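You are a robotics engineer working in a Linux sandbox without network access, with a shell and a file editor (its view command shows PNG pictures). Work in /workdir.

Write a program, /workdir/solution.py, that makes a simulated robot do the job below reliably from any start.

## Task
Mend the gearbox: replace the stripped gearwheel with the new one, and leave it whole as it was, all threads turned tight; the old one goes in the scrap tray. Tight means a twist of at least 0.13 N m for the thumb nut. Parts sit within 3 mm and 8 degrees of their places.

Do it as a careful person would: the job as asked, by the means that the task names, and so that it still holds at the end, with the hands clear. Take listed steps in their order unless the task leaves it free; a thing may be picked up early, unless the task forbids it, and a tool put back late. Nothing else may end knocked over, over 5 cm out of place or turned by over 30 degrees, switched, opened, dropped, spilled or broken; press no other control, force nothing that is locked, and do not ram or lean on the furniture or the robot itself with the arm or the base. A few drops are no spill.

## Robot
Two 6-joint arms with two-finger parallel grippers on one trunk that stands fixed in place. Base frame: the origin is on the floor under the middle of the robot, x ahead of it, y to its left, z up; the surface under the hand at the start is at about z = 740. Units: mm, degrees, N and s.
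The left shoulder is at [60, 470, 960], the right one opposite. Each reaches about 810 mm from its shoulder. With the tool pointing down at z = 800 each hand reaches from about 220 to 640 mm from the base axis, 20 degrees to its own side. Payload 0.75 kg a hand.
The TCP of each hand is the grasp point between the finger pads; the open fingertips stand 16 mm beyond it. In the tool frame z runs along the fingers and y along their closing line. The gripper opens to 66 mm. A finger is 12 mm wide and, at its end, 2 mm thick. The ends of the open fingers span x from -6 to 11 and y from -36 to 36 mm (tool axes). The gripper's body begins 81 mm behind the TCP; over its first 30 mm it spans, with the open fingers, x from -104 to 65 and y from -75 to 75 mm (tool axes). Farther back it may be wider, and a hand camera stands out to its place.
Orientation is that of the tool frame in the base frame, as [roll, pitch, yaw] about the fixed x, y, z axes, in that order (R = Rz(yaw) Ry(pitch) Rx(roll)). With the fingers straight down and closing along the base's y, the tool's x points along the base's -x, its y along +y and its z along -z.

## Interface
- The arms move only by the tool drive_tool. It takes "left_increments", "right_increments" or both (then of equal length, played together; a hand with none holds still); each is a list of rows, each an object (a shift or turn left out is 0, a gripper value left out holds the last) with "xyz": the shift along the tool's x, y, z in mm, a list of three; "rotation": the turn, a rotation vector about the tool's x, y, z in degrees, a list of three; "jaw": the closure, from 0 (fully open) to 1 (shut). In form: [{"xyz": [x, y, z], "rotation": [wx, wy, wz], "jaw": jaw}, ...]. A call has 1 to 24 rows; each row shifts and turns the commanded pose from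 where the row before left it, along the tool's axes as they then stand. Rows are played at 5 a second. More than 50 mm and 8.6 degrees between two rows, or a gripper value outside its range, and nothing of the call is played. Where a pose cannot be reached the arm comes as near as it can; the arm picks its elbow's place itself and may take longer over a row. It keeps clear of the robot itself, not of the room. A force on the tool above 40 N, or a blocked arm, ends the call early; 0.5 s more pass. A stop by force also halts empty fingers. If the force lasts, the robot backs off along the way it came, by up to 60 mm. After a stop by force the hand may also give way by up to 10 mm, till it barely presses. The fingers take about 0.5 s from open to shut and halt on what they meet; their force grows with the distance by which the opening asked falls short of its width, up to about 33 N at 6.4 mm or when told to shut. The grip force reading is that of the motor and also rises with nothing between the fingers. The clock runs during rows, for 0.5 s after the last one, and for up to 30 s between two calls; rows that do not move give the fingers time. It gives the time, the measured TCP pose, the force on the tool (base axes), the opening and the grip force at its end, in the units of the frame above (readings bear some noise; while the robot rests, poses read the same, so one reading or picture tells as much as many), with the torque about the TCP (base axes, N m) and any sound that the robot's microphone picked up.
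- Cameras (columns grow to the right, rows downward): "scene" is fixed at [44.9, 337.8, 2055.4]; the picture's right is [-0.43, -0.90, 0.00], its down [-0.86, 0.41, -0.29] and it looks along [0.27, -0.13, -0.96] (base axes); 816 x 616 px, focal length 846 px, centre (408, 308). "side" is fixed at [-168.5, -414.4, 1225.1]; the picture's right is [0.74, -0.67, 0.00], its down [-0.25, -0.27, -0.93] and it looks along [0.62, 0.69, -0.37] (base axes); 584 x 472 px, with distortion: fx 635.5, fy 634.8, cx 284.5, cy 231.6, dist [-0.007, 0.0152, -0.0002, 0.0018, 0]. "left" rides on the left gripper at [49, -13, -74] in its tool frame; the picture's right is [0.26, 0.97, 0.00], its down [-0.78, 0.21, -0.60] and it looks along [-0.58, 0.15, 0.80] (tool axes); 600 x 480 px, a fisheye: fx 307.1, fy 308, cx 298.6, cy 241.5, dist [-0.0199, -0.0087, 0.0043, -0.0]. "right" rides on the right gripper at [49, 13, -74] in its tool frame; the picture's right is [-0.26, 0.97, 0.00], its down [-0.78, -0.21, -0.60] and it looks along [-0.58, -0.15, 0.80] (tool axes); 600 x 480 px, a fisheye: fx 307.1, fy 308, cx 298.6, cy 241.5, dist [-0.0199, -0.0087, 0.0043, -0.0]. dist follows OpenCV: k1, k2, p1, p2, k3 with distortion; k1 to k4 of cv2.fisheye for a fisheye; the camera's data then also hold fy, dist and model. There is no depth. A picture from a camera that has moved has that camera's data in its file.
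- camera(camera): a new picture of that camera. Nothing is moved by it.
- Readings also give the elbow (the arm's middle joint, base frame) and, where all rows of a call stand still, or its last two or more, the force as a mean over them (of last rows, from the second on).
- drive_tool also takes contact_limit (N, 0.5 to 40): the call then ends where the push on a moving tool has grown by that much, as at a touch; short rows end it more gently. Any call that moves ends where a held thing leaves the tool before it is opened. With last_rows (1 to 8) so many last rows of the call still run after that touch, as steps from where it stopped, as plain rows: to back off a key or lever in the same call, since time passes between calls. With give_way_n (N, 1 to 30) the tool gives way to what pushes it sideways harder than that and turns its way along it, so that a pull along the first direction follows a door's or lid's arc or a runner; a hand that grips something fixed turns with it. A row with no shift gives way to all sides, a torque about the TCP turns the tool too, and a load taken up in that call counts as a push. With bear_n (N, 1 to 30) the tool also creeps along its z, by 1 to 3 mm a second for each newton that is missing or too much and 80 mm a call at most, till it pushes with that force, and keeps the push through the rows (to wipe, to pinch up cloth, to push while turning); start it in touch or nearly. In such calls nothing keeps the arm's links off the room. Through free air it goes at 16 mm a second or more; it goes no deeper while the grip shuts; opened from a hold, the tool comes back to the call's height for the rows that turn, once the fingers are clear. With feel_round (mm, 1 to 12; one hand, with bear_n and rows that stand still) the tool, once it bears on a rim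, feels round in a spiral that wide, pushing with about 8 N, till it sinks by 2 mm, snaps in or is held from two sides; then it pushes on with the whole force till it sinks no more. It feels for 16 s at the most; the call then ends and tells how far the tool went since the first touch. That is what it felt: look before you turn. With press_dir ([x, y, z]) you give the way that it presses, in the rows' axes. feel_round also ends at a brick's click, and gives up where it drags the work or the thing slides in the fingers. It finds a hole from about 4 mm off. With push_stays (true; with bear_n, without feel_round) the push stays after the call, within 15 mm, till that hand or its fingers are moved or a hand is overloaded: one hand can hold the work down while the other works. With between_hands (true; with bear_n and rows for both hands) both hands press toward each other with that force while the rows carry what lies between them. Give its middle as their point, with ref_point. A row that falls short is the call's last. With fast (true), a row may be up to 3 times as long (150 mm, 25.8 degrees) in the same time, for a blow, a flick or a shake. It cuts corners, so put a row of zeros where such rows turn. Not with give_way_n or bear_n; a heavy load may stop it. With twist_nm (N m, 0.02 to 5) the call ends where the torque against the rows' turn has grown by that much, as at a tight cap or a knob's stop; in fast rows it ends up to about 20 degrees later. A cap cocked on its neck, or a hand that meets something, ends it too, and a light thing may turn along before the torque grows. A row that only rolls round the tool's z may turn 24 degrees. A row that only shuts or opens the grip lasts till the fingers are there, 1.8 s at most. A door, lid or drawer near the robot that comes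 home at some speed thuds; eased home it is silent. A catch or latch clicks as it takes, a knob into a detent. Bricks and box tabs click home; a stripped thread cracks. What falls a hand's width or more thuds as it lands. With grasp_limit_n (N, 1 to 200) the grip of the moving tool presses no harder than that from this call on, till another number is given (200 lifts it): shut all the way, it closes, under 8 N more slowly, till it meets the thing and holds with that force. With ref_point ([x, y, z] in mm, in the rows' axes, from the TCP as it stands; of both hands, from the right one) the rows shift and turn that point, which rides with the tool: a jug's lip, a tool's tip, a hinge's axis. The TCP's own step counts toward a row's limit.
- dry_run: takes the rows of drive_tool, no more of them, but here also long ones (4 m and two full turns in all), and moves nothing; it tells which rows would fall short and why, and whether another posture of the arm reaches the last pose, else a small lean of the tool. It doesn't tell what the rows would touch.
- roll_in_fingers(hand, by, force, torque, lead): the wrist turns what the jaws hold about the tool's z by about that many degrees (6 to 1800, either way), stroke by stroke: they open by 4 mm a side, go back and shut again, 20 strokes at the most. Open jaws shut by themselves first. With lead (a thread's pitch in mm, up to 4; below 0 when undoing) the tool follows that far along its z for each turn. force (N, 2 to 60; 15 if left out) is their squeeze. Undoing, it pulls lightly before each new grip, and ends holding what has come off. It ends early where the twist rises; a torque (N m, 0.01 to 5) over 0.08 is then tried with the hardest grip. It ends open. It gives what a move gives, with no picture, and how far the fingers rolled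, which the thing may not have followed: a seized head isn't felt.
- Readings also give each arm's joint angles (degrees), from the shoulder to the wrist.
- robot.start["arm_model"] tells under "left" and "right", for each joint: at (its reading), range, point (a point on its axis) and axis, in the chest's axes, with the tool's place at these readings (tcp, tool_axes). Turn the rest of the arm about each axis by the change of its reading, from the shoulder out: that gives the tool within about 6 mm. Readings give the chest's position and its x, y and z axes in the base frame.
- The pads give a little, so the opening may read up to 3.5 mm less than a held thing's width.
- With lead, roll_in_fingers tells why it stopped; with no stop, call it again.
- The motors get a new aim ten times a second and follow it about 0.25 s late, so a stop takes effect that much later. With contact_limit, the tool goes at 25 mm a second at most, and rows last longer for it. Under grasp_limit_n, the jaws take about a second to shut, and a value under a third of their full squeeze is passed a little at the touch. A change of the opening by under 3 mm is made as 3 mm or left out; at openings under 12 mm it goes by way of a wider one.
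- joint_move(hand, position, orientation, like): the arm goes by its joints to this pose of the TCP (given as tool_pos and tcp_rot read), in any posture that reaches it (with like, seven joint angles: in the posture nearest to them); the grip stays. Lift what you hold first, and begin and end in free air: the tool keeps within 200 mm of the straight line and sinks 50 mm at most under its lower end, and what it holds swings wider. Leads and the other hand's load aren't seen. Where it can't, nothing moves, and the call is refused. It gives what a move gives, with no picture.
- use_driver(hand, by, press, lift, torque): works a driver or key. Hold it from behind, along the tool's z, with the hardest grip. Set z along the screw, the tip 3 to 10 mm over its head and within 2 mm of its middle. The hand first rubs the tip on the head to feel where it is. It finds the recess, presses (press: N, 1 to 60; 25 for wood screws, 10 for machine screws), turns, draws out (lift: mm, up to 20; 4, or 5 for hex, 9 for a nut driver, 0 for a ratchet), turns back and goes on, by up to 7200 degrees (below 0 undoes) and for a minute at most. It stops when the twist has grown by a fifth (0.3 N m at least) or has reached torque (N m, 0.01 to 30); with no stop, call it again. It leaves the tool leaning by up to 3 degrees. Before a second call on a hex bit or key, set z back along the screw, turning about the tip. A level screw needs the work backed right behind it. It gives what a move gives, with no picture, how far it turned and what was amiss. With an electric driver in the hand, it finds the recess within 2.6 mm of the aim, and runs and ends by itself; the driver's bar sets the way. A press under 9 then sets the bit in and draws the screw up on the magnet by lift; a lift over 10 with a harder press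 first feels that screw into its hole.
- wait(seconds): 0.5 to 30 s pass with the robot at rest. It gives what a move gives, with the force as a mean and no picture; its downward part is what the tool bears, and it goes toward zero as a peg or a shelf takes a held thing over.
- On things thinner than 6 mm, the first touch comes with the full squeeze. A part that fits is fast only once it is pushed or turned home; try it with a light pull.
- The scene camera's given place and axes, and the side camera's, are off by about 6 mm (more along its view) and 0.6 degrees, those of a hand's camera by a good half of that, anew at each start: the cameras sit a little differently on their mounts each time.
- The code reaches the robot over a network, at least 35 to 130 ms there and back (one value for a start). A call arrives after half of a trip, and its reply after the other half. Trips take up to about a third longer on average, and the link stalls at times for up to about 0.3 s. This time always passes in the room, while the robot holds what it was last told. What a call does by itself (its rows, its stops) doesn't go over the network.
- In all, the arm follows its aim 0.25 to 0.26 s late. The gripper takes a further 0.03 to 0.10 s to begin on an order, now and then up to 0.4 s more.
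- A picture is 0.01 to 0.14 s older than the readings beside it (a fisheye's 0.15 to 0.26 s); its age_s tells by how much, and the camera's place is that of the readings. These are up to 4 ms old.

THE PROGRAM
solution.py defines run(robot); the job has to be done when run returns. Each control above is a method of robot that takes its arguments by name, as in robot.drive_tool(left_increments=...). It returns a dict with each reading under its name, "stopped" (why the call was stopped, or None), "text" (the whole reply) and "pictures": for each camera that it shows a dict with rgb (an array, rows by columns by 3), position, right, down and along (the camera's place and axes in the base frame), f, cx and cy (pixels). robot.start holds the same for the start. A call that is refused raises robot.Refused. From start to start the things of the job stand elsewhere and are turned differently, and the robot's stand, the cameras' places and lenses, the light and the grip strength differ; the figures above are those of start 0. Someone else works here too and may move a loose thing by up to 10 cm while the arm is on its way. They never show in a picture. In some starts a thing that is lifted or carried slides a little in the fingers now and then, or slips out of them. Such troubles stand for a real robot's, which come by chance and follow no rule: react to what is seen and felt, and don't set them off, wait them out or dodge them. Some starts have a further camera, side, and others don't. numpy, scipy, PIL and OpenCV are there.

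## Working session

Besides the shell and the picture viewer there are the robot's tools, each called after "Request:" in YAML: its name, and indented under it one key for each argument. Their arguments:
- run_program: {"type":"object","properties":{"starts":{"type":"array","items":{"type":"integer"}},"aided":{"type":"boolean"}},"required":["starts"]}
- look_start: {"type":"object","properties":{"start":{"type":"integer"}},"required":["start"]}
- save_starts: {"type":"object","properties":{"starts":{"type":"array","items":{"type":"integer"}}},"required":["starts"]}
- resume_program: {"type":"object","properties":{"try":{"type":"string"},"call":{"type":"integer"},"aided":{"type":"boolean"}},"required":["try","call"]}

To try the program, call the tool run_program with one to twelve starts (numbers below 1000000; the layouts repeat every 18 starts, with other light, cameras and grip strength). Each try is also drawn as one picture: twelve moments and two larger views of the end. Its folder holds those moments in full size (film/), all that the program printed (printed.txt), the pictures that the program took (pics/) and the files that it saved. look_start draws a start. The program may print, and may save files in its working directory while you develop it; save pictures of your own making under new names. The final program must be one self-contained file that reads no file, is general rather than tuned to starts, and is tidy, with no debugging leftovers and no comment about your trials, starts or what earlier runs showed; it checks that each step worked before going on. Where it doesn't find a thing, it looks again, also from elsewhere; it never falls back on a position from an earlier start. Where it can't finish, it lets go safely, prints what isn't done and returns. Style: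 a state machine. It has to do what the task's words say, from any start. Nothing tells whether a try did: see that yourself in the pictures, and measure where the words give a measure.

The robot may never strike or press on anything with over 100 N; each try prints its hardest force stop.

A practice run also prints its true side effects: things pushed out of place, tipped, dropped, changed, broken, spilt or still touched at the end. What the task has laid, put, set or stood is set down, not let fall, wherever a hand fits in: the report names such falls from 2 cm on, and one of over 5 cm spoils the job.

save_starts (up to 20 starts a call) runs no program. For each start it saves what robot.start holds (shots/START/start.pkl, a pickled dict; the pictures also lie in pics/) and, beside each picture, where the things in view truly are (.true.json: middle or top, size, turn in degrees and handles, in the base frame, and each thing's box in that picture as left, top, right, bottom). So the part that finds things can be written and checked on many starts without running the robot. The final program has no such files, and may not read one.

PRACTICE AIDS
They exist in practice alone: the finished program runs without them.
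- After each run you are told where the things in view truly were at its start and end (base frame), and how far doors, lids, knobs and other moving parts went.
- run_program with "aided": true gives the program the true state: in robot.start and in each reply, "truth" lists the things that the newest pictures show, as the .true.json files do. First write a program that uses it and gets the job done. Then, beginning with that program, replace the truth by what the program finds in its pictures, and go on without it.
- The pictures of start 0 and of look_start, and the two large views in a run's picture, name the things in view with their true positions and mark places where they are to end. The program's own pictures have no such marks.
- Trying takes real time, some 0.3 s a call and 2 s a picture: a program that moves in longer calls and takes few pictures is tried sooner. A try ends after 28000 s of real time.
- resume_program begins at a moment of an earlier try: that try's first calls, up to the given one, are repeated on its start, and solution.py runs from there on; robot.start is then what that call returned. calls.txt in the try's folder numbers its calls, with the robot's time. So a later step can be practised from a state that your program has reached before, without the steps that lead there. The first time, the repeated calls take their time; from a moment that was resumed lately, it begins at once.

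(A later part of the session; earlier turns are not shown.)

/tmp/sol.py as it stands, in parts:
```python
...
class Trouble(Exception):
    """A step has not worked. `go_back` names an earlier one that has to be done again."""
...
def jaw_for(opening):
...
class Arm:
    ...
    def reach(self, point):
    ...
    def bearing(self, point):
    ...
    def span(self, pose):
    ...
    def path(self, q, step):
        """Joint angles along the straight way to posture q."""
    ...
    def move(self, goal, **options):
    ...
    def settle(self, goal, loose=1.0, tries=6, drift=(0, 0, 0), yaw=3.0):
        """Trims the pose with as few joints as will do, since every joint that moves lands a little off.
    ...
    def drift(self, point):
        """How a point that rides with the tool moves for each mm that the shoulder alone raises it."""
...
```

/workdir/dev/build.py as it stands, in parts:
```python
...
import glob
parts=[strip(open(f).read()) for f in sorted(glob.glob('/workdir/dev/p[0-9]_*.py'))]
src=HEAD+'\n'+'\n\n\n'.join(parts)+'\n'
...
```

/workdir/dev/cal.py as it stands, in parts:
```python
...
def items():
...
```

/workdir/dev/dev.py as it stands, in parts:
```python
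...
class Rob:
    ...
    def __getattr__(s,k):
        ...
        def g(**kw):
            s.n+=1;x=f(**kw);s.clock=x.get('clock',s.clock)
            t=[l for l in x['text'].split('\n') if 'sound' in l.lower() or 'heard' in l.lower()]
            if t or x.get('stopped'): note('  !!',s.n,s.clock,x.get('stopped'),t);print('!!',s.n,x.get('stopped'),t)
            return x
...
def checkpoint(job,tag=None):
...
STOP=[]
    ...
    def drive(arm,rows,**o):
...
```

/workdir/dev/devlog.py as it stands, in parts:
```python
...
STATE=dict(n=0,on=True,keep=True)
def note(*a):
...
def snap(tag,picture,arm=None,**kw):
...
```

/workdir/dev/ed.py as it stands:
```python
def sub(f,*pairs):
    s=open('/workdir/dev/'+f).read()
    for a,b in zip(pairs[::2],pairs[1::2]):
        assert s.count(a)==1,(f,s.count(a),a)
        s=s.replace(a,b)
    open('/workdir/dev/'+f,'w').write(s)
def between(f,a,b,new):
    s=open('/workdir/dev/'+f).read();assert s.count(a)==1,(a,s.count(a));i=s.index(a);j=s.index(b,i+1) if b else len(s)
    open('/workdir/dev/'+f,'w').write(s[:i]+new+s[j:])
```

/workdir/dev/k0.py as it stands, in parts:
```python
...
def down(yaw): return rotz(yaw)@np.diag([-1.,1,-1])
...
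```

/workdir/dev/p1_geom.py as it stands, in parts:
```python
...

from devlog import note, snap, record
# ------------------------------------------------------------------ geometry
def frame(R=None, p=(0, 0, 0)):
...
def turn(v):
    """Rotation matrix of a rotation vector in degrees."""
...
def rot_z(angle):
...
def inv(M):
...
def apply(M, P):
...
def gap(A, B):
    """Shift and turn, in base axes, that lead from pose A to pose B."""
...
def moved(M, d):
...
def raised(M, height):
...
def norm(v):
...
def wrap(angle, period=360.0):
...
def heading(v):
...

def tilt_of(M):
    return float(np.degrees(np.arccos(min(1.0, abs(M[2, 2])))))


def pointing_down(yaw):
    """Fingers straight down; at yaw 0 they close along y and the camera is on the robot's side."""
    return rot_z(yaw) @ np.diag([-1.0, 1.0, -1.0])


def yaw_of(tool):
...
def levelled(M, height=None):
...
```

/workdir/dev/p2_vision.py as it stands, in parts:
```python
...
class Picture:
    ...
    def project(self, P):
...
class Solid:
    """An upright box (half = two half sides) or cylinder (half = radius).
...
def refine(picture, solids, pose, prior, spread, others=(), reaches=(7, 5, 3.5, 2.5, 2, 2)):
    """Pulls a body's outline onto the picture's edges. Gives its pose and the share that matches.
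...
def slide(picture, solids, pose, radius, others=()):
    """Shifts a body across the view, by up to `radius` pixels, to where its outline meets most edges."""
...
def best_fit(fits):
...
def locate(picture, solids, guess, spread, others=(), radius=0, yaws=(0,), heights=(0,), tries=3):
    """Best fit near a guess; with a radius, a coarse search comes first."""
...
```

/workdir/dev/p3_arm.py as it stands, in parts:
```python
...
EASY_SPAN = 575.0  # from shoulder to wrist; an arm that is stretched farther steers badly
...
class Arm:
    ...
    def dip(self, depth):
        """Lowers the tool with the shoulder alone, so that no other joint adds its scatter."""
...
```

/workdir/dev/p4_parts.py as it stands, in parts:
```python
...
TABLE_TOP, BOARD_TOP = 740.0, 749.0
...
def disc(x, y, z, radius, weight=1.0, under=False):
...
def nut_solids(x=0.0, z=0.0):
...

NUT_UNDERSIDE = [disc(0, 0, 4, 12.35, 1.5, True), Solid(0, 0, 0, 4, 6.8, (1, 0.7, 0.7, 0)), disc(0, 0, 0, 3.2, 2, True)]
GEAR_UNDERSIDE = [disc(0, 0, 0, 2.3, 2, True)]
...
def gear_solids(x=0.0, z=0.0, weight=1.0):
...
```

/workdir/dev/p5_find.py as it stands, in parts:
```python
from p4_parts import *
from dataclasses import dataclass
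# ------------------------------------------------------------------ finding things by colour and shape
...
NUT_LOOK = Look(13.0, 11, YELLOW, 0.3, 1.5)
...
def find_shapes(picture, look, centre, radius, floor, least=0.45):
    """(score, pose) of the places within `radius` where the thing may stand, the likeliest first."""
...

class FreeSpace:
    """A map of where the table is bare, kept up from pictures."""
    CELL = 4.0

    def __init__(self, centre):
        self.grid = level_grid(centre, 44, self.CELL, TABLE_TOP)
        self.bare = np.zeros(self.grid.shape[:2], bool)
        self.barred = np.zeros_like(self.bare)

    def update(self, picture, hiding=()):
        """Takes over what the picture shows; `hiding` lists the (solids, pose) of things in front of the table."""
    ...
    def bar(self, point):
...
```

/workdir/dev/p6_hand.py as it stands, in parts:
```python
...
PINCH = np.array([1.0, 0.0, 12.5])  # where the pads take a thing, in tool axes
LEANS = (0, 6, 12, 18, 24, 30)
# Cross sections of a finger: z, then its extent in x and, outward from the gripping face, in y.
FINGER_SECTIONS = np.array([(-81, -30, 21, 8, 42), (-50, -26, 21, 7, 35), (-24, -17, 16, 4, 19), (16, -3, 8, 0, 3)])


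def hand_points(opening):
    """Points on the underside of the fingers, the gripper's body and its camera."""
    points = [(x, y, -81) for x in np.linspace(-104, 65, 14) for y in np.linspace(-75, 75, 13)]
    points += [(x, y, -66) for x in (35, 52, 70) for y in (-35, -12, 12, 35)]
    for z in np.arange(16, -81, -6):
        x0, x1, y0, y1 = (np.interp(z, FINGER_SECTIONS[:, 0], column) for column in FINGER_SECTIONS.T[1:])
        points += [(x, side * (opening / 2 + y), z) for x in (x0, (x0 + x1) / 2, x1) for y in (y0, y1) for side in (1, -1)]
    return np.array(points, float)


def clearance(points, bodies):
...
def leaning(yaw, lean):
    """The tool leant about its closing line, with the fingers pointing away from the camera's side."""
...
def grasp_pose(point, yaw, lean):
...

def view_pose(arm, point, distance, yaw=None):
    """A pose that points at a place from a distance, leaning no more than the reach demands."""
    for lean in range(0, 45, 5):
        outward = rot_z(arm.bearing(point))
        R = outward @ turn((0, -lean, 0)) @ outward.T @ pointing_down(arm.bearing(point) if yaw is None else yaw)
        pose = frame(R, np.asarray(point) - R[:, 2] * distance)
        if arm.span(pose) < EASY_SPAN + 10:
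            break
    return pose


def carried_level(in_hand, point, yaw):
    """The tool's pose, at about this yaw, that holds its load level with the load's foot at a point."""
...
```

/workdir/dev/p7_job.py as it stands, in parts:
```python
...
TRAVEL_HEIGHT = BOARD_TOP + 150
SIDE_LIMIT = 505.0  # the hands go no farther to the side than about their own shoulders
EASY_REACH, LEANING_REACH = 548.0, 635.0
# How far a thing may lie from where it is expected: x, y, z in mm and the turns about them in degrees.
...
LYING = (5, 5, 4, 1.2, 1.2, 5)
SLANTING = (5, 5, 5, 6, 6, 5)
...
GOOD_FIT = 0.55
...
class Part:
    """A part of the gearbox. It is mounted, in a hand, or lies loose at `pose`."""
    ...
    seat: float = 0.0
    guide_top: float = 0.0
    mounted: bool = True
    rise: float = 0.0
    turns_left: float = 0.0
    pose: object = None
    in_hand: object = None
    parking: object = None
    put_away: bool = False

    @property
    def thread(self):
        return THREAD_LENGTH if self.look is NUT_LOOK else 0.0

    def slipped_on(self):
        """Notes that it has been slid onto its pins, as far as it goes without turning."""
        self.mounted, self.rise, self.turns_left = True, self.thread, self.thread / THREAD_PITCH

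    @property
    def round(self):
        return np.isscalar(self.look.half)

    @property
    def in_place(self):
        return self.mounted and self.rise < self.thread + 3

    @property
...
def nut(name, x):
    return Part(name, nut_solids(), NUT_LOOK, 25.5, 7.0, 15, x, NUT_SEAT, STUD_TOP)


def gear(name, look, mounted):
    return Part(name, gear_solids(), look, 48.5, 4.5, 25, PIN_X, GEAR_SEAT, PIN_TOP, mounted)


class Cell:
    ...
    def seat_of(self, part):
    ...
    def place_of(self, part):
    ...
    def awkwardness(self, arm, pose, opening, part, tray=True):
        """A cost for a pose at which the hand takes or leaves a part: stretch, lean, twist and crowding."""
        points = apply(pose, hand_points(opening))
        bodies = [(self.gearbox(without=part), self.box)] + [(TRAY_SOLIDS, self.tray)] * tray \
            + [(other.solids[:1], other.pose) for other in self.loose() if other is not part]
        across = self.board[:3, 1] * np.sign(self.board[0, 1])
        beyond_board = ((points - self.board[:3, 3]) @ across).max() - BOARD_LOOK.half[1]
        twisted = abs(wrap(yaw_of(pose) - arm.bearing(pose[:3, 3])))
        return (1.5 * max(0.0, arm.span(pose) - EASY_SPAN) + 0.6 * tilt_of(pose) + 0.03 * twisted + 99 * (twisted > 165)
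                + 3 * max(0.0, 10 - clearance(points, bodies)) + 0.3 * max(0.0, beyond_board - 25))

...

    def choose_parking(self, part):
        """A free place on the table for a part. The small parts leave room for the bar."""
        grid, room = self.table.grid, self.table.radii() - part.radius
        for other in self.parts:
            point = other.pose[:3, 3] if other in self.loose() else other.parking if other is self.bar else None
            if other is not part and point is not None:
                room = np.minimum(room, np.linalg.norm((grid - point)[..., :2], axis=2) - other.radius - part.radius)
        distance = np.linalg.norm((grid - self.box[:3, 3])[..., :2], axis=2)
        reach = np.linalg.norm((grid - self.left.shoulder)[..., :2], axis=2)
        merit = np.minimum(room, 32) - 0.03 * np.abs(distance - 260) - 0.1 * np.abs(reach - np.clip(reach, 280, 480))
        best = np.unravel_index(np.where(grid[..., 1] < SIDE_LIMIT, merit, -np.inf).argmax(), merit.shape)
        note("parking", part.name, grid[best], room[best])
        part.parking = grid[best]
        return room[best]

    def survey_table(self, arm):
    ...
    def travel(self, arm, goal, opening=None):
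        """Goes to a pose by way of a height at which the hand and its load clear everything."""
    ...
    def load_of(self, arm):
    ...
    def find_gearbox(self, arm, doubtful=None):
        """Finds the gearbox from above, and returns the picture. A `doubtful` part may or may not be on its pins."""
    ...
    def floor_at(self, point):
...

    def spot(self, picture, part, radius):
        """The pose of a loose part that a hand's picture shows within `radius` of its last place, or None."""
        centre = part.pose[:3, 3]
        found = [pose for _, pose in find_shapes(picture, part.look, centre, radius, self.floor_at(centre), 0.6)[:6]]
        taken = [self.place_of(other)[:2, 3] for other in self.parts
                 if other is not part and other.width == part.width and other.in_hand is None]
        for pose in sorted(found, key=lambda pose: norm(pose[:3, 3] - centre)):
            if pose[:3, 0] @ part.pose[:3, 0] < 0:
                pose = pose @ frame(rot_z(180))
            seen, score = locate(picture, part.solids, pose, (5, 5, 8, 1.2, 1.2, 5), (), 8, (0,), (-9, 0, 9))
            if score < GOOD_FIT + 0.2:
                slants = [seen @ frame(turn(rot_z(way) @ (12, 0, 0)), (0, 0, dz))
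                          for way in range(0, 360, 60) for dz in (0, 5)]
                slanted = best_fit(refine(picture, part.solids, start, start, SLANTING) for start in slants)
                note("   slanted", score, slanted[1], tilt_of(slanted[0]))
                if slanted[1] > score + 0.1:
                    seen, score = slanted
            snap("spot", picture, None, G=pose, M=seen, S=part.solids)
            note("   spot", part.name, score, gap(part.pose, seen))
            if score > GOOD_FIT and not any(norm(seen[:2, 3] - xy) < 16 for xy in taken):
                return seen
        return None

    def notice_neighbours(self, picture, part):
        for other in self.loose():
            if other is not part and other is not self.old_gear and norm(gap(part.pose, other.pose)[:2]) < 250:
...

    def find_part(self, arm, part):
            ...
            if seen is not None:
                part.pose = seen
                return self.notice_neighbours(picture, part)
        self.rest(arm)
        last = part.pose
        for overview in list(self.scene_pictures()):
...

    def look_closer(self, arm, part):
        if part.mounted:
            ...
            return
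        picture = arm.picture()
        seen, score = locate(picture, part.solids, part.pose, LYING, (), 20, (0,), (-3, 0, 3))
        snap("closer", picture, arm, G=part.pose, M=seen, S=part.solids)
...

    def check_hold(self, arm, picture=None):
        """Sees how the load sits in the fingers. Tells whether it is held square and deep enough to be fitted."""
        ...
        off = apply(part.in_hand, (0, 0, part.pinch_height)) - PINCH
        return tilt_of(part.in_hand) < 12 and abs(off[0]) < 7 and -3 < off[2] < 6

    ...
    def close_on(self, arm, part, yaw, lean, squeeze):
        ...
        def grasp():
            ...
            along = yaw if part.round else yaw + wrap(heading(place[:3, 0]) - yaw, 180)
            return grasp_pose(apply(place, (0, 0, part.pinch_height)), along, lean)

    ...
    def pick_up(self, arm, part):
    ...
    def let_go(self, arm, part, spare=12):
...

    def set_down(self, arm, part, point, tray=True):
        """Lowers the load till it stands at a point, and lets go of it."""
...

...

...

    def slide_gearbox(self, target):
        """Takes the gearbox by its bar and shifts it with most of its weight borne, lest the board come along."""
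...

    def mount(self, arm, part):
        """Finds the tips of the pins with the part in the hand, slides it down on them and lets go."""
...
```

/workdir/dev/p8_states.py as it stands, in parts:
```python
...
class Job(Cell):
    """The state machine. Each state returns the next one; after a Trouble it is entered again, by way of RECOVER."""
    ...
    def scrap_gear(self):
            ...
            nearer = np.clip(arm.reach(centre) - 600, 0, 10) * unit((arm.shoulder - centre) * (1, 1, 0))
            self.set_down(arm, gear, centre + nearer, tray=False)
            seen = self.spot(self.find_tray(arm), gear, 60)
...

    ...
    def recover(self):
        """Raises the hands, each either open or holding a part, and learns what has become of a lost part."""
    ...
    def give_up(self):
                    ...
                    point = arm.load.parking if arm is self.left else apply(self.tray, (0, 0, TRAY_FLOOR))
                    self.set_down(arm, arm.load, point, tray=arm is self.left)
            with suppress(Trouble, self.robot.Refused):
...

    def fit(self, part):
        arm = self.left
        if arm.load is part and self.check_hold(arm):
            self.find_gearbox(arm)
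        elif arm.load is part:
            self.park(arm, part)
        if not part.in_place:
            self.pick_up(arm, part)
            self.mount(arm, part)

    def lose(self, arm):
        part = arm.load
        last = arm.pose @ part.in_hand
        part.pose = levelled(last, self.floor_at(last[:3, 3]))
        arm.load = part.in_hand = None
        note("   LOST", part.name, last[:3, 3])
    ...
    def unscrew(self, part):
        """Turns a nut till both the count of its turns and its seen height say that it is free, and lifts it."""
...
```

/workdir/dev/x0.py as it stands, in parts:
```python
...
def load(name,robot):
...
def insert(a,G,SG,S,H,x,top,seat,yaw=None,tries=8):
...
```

View /tmp/a.png

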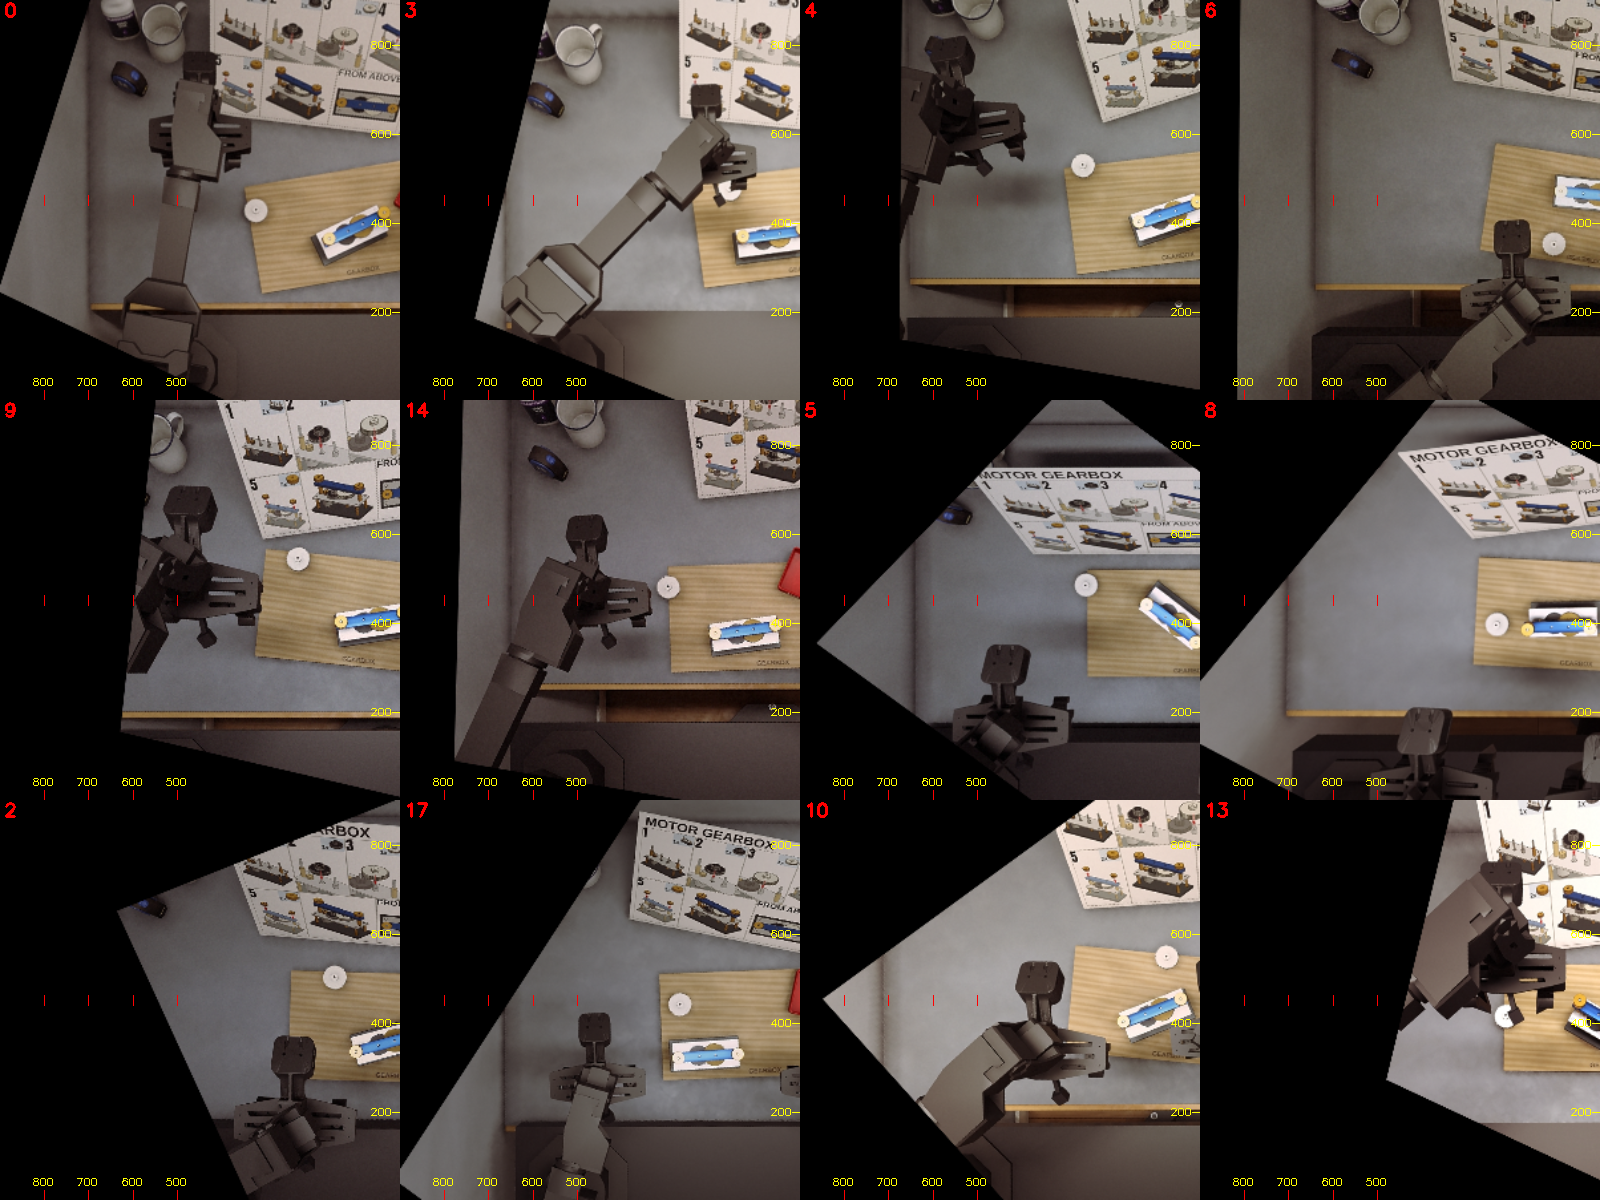

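```bash
cd /workdir/dev; grep -n "tilt_of" p?_*.py; python - <<'E'
from ed import *
sub('p1_geom.py','''def tilt_of(M):
    return float(np.degrees(np.arccos(min(1.0, abs(M[2, 2])))))
''','''def tilt_of(M):
    """The angle of a frame's z from straight up."""
    return float(np.degrees(np.arccos(np.clip(M[2, 2], -1, 1))))


def lean_of(M):
    """The angle of a frame's z from straight down."""
    return 180 - tilt_of(M)
''')
sub('p4_parts.py','Solid(0, 0, 0, 4, 6.8, (1, 0.7, 0.7, 0)), disc(0, 0, 0, 3.2, 2, True)]','Solid(0, 0, 0, 4, 6.9, (1, 0.7, 0.7, 0)), disc(0, 0, 0, 3.3, 2, True)]')
sub('p5_find.py','from dataclasses import dataclass','from dataclasses import dataclass, replace')
sub('p5_find.py','''class FreeSpace:''','''def fallen_places(picture, look, centre, radius, floor):
    """Poses at which a part may have come to rest, flat or on its edge, on the floor or on top of something."""
    looks = [look] if look.symmetry else [look, replace(look, half=(look.half, 6), top=look.half, symmetry=180)]
    found = [(score - 0.001 * height, raised(pose, shape.top - look.top)) for shape in looks for height in (0, 45, 85)
             for score, pose in find_shapes(picture, shape, centre, radius, floor + height, 0.4)[:4]]
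    places = []
    for _, pose in sorted(found, key=lambda f: -f[0]):
        if all(norm(picture.project(pose[:3, 3]) - picture.project(other[:3, 3])) > 15 for other in places):
            places.append(pose)
    return places


def any_way_up(picture, solids, place, tilts, others=()):
    """The best fit of a part that is seen at about this place, and is tilted any way by one of these angles."""
    middle = np.array((0, 0, 7.0))
    point, eye = apply(place, middle), picture.pose[:3, 3]
    fits = []
    for tilt in tilts:
        for way in np.linspace(0, 360, int(14 * np.sin(np.radians(tilt))) + 1, endpoint=False):
            R = turn(rot_z(way) @ (tilt, 0, 0)) @ place[:3, :3]
            _, start = max((slide(picture, solids, frame(R, eye + (point - eye) * scale - R @ middle), 14, others)
                            for scale in (0.86, 1.0, 1.14)), key=lambda s: s[0])
            fits.append(refine(picture, solids, start, start, (10, 10, 10, 8, 8, 5), others, (5, 3.5, 2.5, 2)))
    best = sorted(fits, key=lambda fit: -fit[1])[:6]
    return best_fit(refine(picture, solids, pose, pose, (10, 10, 10, 8, 8, 5), others) for pose, _ in best)


class FreeSpace:''')

sub('p6_hand.py','''LEANS = (0, 6, 12, 18, 24, 30)
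''','''LEANS = (0, 6, 12, 18, 24, 30)
LEAN_RANGE = (-42, 53)  # any farther, and the gripper's body meets the table
TURNING_LEANS = (-40, -30, -18, 0, 12, 24, 36, 44, 50)
# The tilts at which a part may be left, each with a cost. Its edge and its back are stages in turning it over.
ON_TABLE = {tilt + side: abs(tilt) + 2 * side for tilt in range(-24, 25, 6) for side in (0, 180)} | {90: 150, -90: 150}
IN_TRAY = {tilt + side: abs(tilt) for tilt in range(-60, 61, 6) for side in (0, 180)}
''')
sub('p6_hand.py','''    """Points on the underside of the fingers, the gripper's body and its camera."""
''','''    """Points on the fingers, the gripper's body, its camera and the wrist."""
''','''    for z in np.arange(16, -81, -6):''','''    points += [(x, y, z) for x, z in ((-104, -120), (-104, -160), (-45, -235), (45, -160), (45, -235)) for y in (-40, 0, 40)]
    for z in np.arange(16, -81, -6):''')
sub('p6_hand.py','''def view_pose(''','''def ways_down(in_hand, stances):
    """The cost and tilt of those stances to which a leaning hand can bring its load."""
    upright = heading(-in_hand[[2, 0], 2])
    return [(cost, tilt) for tilt, cost in stances.items() if LEAN_RANGE[0] <= wrap(upright + tilt) <= LEAN_RANGE[1]]


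def standing(solids, R, point):
    """The pose of a body that is turned by R and touches the level of a point, right above it."""
    rims = np.vstack([solid.rim[:, :3] + (0, 0, z) for solid in solids for z in (solid.z0, solid.z1)]) @ R.T
    return frame(R, point - (*rims[:, :2].mean(0), rims[:, 2].min()))


def view_pose(''')

sub('p7_job.py','''    put_away: bool = False
''','''    put_away: bool = False
    fallen: bool = False
''','''    @property
    def radius(self):
        return float(np.max(self.look.half))
''','''    @property
    def radius(self):
        return float(np.max(self.look.half))

    def grip_point(self, place):
        """Where the pads are to take it: a little below the middle of its rim, whichever way up it lies."""
        middle = (self.solids[0].z0 + self.solids[0].z1) / 2
        return apply(place, (0, 0, middle)) - (0, 0, middle - self.pinch_height)
''','Part(name, nut_solids(), NUT_LOOK','Part(name, nut_solids() + NUT_UNDERSIDE, NUT_LOOK',
'Part(name, gear_solids(), look','Part(name, gear_solids() + GEAR_UNDERSIDE, look',
'''EASY_REACH, LEANING_REACH''','''TURNING_LINE = 400.0  # at this y a hand has room to lean both ways
EASY_REACH, LEANING_REACH''')
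between('p7_job.py','''        twisted = abs(wrap(yaw_of''','''    def choose_parking''','''        bearing, reach = arm.bearing(pose[:3, 3]), arm.reach(pose[:3, 3])
        twisted = abs(wrap(yaw_of(pose) - bearing))
        outward, sideways, _ = np.degrees(np.arcsin(np.clip(rot_z(-bearing) @ pose[:3, 2], -1, 1)))
        strain = 1.5 * max(0.0, arm.span(pose) - EASY_SPAN) + 5 * max(0.0, outward - np.clip((reach - 260) / 6, 5, 31)) \\
            + 0.6 * lean_of(pose) + 0.03 * twisted + 400 * (twisted + 1.2 * abs(sideways) > 165)
        crowding = 3 * max(0.0, 10 - clearance(points, bodies)) + 0.3 * max(0.0, beyond_board - 25) \\
            + 10 * max(0.0, np.abs(points[:, 1]).max() - SIDE_LIMIT - 110)
        return strain + crowding

    def yaws_for(self, arm, part, place):
        if not part.round:
            return heading(place[:3, 0]) + np.array([0, 180])
        if 20 < tilt_of(place) < 160:
            return heading(place[:3, 2]) + np.array([0, 180])
        return arm.bearing(place[:3, 3]) + np.arange(-150, 151, 15)

    def choose_grasp(self, arm, part, place):
        """The cost, yaw and lean of the best grasp of a part at a place."""
        point, stances = part.grip_point(place), IN_TRAY if part is self.old_gear else ON_TABLE
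        turning = tilt_of(place) > 20 and self.floor_at(point) == TABLE_TOP and arm.reach(point) < 520
        choices = []
        for lean in sorted(TURNING_LEANS, key=abs) if turning else LEANS:
            if choices and min(choices)[0] < 0.6 * abs(lean):
                break
            for yaw in self.yaws_for(arm, part, place):
                pose = grasp_pose(point, yaw, lean)
                slope = np.degrees(abs(pose[:3, 1] @ place[:3, 2]))
                cost = self.awkwardness(arm, pose, part.width + 16, part) + 4 * max(0.0, slope - 2) \\
                    + min(ways_down(inv(pose) @ place, stances))[0]
                if not part.round and not part.mounted:
                    cost += self.awkwardness(arm, self.seat_of(part) @ inv(place) @ pose, part.width + 10, part)
                choices.append((cost, yaw, lean))
        return min(choices)

''')
sub('p7_job.py','''        best = np.unravel_index(np.where(grid''','''        if part.in_hand is not None and lean_of(part.in_hand) > 30:
            merit -= 0.3 * np.abs(grid[..., 1] - TURNING_LINE) + 0.05 * np.abs(reach - 380)
        best = np.unravel_index(np.where(grid''')
between('p7_job.py','''    def spot(self''','''    def notice_neighbours''','''    def taken(self, part, pose):
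        """Whether the twin of a part is known to be at this pose."""
        return any(norm(gap(self.place_of(other), pose)[:2]) < 16 for other in self.parts
                   if other is not part and other.width == part.width and other.in_hand is None)

    def spot(self, picture, part, radius):
        """The pose of a loose part that a hand's picture shows within `radius` of its last place, or None."""
        if part.fallen:
            return self.spot_fallen(picture, part, radius)
        centre = part.pose[:3, 3]
        found = [pose for _, pose in find_shapes(picture, part.look, centre, radius, self.floor_at(centre), 0.6)[:6]]
        for pose in sorted(found, key=lambda pose: norm(pose[:3, 3] - centre)):
            if pose[:3, 0] @ part.pose[:3, 0] < 0:
                pose = pose @ frame(rot_z(180))
            seen, score = locate(picture, part.solids, pose, (5, 5, 8, 1.2, 1.2, 5), (), 8, (0,), (-9, 0, 9))
            if score < GOOD_FIT + 0.2:
                slants = [seen @ frame(turn(rot_z(way) @ (12, 0, 0)), (0, 0, dz))
                          for way in range(0, 360, 60) for dz in (0, 5)]
                slanted = best_fit(refine(picture, part.solids, start, start, SLANTING) for start in slants)
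                note("   slanted", score, slanted[1], tilt_of(slanted[0]))
                if slanted[1] > score + 0.1:
                    seen, score = slanted
            snap("spot", picture, None, G=pose, M=seen, S=part.solids)
            note("   spot", part.name, score, gap(part.pose, seen))
            if score > GOOD_FIT and not self.taken(part, seen):
                return seen
        return None

    def spot_fallen(self, picture, part, radius):
        centre = part.pose[:3, 3]
        tilts = (0, 20, 40, 65, 90, 115, 140, 160, 180) if part.round else (0, 15, 30)
        places = [pose for pose in fallen_places(picture, part.look, centre, radius, self.floor_at(centre))
                  if not self.taken(part, pose)]
        fits = [any_way_up(picture, part.solids, pose, tilts) for pose in places[:4]]
        note("   fallen", part.name, [(round(s, 2), M[:3, 3].round(), round(tilt_of(M))) for M, s in fits])
        seen, score = best_fit(fits + [(part.pose, 0.0)])
        snap("fallen", picture, None, G=part.pose, M=seen, S=part.solids, name=part.name, T=TRUTH(), radius=radius)
        return seen if score > GOOD_FIT else None

''')
sub('p7_job.py','''                part.pose = seen
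                return self.notice_neighbours(picture, part)
''','''                part.pose = seen
                self.notice_neighbours(picture, part)
                return self.study(arm, part) if part.fallen else None
''','''    def look_closer(self, arm, part):''','''    def study(self, arm, part):
        """Sees from close by how a part lies that has fallen."""
        self.travel(arm, view_pose(arm, part.pose[:3, 3], 75))
        seen = self.spot(arm.picture(), part, 40)
        if seen is None:
            raise Trouble(f"the {part.name} is not where it was")
        part.pose = seen

    def look_closer(self, arm, part):''','locate(picture, part.solids, part.pose, LYING, (), 20,','locate(picture, part.solids, part.pose, SLANTING if part.fallen else LYING, (), 20,',
'return tilt_of(part.in_hand) < 12','return lean_of(part.in_hand) < 12',
'grasp_pose(apply(place, (0, 0, part.pinch_height)), along, lean)','grasp_pose(part.grip_point(place), along, lean)')
between('p7_job.py','''    def set_down(self''','''    def slide_gearbox''','''    def set_down(self, arm, part, point, stances):
        """Lowers the load till it stands at a point, and lets go of it. Tells whether it is left upright."""
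        def pose_for(yaw, tilt):
            tool = carried_level(part.in_hand, point, yaw)
            R = turn(-tilt * tool[:3, 1]) @ (tool @ part.in_hand)[:3, :3]
            return standing(part.solids, R, point) @ inv(part.in_hand)

        on_table = stances is ON_TABLE
        spare = 12 if on_table else 8
        # A part is stood on its edge from the side, since only from there can the hand lean far enough both ways.
        _, yaw, tilt = min((cost + self.awkwardness(arm, pose_for(yaw, tilt), part.width + spare, part, on_table), yaw, tilt)
                           for cost, tilt in ways_down(part.in_hand, stances)
                           for yaw in arm.bearing(point) + ((-90, -75, 75, 90) if abs(tilt) == 90 else np.arange(-90, 91, 15)))
        self.travel(arm, raised(pose_for(yaw, tilt), 35))
        self.check_hold(arm)
        goal = pose_for(yaw, tilt)
        arm.move(raised(goal, 9), step=10)
        arm.settle(moved(goal, np.r_[8 * arm.drift(point), 0, 0, 0]), loose=4, tries=2)
        arm.dip(5 - gap(arm.pose, goal)[2])
        note("   set down", part.name, yaw, tilt, _, gap(goal, arm.pose))
        if gap(goal, arm.pose)[2] > 5:
            self.table.bar(point)
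            raise Trouble(f"the {part.name} has not come down to the surface")
        part.pose = levelled(arm.pose @ part.in_hand, point[2])
        self.let_go(arm, part, spare)
        return abs(tilt) < 45

    def free_place(self, arm, part):
        """A place on the table for the load, after a look from beside it to see that it is still free."""
        self.choose_parking(part)
        for _ in range(3):
            planned = part.parking
            self.travel(arm, frame(pointing_down(0), (planned[0], planned[1] - 60 - part.radius, TRAVEL_HEIGHT)))
            picture = arm.picture()
            self.table.update(picture, self.load_of(arm))
            snap("parking", picture, arm, bare=self.table.bare.copy(), grid=self.table.grid)
            if self.choose_parking(part) < 8:
                self.survey_table(arm)
                self.choose_parking(part)
            elif norm(part.parking - planned) < 40:
                break
        if self.choose_parking(part) < 2:
            raise Trouble(f"there is no free place for the {part.name}")
        return part.parking

    def park(self, arm, part):
        """Puts a part on the table, upright. One that has fallen on its back is turned over a quarter at a time."""
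        for _ in range(5):
            self.pick_up(arm, part)
            if self.set_down(arm, part, self.free_place(arm, part), ON_TABLE):
                return
        raise Trouble(f"the {part.name} cannot be turned upright")

''')
sub('p8_states.py','self.set_down(arm, gear, centre + nearer, tray=False)','self.set_down(arm, gear, centre + nearer, IN_TRAY)',
'self.set_down(arm, arm.load, point, tray=arm is self.left)','self.set_down(arm, arm.load, point, ON_TABLE if arm is self.left else IN_TRAY)',
'''        part.pose = levelled(last, self.floor_at(last[:3, 3]))
''','''        part.pose, part.fallen = levelled(last, self.floor_at(last[:3, 3])), True
''')
between('p8_states.py','''    def fit(self''','''    def lose(self''','''    def fit(self, part):
        """Mounts a part. If it is not held square, it is first put down and taken again."""
        arm = self.left
        if arm.load is part:
            self.find_gearbox(arm)
        for _ in range(4):
            if part.in_place:
                return
            self.pick_up(arm, part)
            if self.check_hold(arm):
                return self.mount(arm, part)
            self.park(arm, part)
        raise Trouble(f"the {part.name} cannot be taken square")

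''')
sub('p1_geom.py','from devlog import note, snap, record','from devlog import note, snap, record, TRUTH')
E
cat >> devlog.py <<'E'
def TRUTH(): return STATE.get('truth')
E
python - <<'E'
import sys;sys.path.insert(0,'/workdir/dev')
from ed import *
sub('dev.py',"s.clock=x.get('clock',s.clock)\n","s.clock=x.get('clock',s.clock)\n            if k=='camera': devlog.STATE['truth']=[t for t in x.get('truth',[]) if t['name'] in ('thumb nut','bearing bar','gearwheel','stripped gearwheel')]\n")
E
cat >> dev.py <<'E'
# ---- juggling: drop parts at many places and put them upright again
TN={'left thumb nut':'thumb nut','right thumb nut':'thumb nut','new gearwheel':'gearwheel','bearing bar':'bearing bar','stripped gearwheel':'stripped gearwheel'}
def true_of(job,part):
    T=job.robot.camera(camera='scene').get('truth',[])
    return [(t['centre'],t['tilt']) for t in T if t['name']==TN[part.name]]
def drop(job,part,rng,where,tilt=0):
    arm=job.left
    job.pick_up(arm,part)
    if where=='table': P=np.array((rng.uniform(340,480),rng.uniform(370,450),TRAVEL_HEIGHT-rng.uniform(0,60)))
    elif where=='box': P=apply(job.box,(rng.uniform(-70,70),rng.uniform(-35,35),rng.uniform(125,150)))
    else:
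        P=apply(job.board,(0,0,0))+job.board[:3,0]*np.sign(job.board[1,0])*rng.uniform(170,240)+job.board[:3,1]*rng.uniform(-50,50);P[2]=TRAVEL_HEIGHT-rng.uniform(0,40)
    job.travel(arm,frame(leaning(arm.bearing(P)+rng.choice((-90,90)),tilt),P))
    arm.drive([{'jaw':jaw_for(part.width+8)},{},{},{}]);job.lose(arm);job.robot.wait(seconds=2)
    note('DROP',part.name,where,P,true_of(job,part))
def juggle(robot,plan,seed=0):
    STOP[:]=['REMOVE_NUTS'];job=Job(Rob(robot));rng=np.random.default_rng(int(abs(robot.start['left_tool_pos'][0]*10))+seed)
    try: job.run()
    except SystemExit: pass
    STOP[:]=[];lost=set()
    for k,(name,where,tilt) in enumerate(plan):
        part=dict(gear=job.new_gear,nut=job.nuts[0],nut2=job.nuts[1])[name]
        if name in lost: continue
        job.checkpoint('J%d'%k)
        try:
            if part.mounted: job.unscrew(part)
            drop(job,part,rng,where,tilt)
        except Trouble as t:
            note('TROUBLE before drop',t);job.recover();continue
        job.checkpoint('D%d'%k);before=true_of(job,part);n=job.robot.n
        for tries in range(3):
            try: job.park(job.left,part);break
            except Trouble as t: note('TROUBLE',t);print('  trouble',t);job.recover()
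        else: lost.add(name)
        print(k,name,where,before,'->',true_of(job,part),job.robot.n-n,'calls','LOST'*(name in lost));note('RESULT',true_of(job,part))
        if job.left.load: break
E
cat > ../solution.py <<'E'
import sys;sys.path.insert(0,'/workdir/dev')
import dev
def run(robot): dev.juggle(robot,[('gear','table',45),('gear','board',30),('nut','table',45),('nut','board',30),('gear','table',50),('nut','table',20),('nut','box',0),('gear','box',0)])
E
python -c "import dev"; python build.py --help | head -3; cat build.py | head -50
```

```text
p1_geom.py:75:def tilt_of(M):
p7_job.py:109:        return (1.5 * max(0.0, arm.span(pose) - EASY_SPAN) + 0.6 * tilt_of(pose) + 0.03 * twisted + 99 * (twisted > 165)
p7_job.py:286:                note("   slanted", score, slanted[1], tilt_of(slanted[0]))
p7_job.py:346:        return tilt_of(part.in_hand) < 12 and abs(off[0]) < 7 and -3 < off[2] < 6
long 1420 127
--help 1892 lines
"""concatenate p1..p8 into a self-contained solution (dev lines stripped)"""
import re,ast,sys,subprocess
HEAD='''"""Mends the gearbox: nuts and bearing bar off, stripped gearwheel to the scrap tray, new one on, bar on, nuts tight.

The hand cameras measure everything relative to the fingers by fitting the parts' outlines to the pictures.
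`Job` is the state machine; `Cell` knows what is where and handles parts; `Arm` steers one soft, sticky arm.
"""
import itertools
from collections import Counter
from contextlib import suppress
from dataclasses import dataclass
from enum import Enum, auto

import cv2
import numpy as np
from scipy.spatial.transform import Rotation
'''
def strip(src):
    tree=ast.parse(src);kill=set()
    for n in ast.walk(tree):
        if isinstance(n,(ast.Import,ast.ImportFrom)): kill|=set(range(n.lineno,n.end_lineno+1))
        if isinstance(n,ast.Expr) and isinstance(n.value,ast.Call) and getattr(n.value.func,'id','') in('note','snap','record'):
            kill|=set(range(n.lineno,n.end_lineno+1))
    return '\n'.join(l for i,l in enumerate(src.split('\n'),1) if i not in kill and not l.rstrip().endswith('# dev')).strip('\n')
import glob
parts=[strip(open(f).read()) for f in sorted(glob.glob('/workdir/dev/p[0-9]_*.py'))]
src=HEAD+'\n'+'\n\n\n'.join(parts)+'\n'
if 'auto()' not in src: src=src.replace('Enum, auto','Enum')
src=re.sub(r'\n{4,}','\n\n\n',src)
tree=ast.parse(src)
# unused locals / names
for f in ast.walk(tree):
    if isinstance(f,ast.FunctionDef):
        st={n.id for n in ast.walk(f) if isinstance(n,ast.Name) and isinstance(n.ctx,ast.Store)}|{a.arg for a in f.args.args}
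        ld={n.id for n in ast.walk(f) if isinstance(n,ast.Name) and isinstance(n.ctx,ast.Load)}
        u=st-ld-{'_','self'}
        if u: print('unused in',f.name,u)
words=re.findall(r'\w+',src)
from collections import Counter
c=Counter(words)
for n in ast.walk(tree):
    if isinstance(n,(ast.FunctionDef,ast.ClassDef)) and c[n.name]<2 and c[n.name.upper()]<1 and n.name!='run': print('unused def',n.name)
for n in tree.body:
    if isinstance(n,ast.Assign):
        for t in ast.walk(n.targets[0]):
            if isinstance(t,ast.Name) and c[t.id]<2: print('unused const',t.id)
for i,l in enumerate(src.split('\n'),1):
    if len(l)>125: print('long',i,len(l))
out=sys.argv[1] if len(sys.argv)>1 else '/workdir/solution.py'
open(out,'w').write(src);print(out,len(src.split('\n')),'lines')
```

```bash
cd /workdir/dev; rm -f -- --help; sed -i 's/^from dataclasses import dataclass$/from dataclasses import dataclass, replace/' build.py; python - <<'E'
from ed import *
sub('p7_job.py','''        strain = 1.5 * max(0.0, arm.span(pose) - EASY_SPAN) + 5 * max(0.0, outward - np.clip((reach - 260) / 6, 5, 31)) \\
''','''        strain = 1.5 * max(0.0, arm.span(pose) - EASY_SPAN) + 30 * max(0.0, outward - np.clip((reach - 260) / 6, 5, 31)) \\
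''','return strain + crowding\n','return strain + crowding * (10 if lean_of(pose) > 32 else 1)\n')
E
python -c "import dev"
```

```text
(no output)
```

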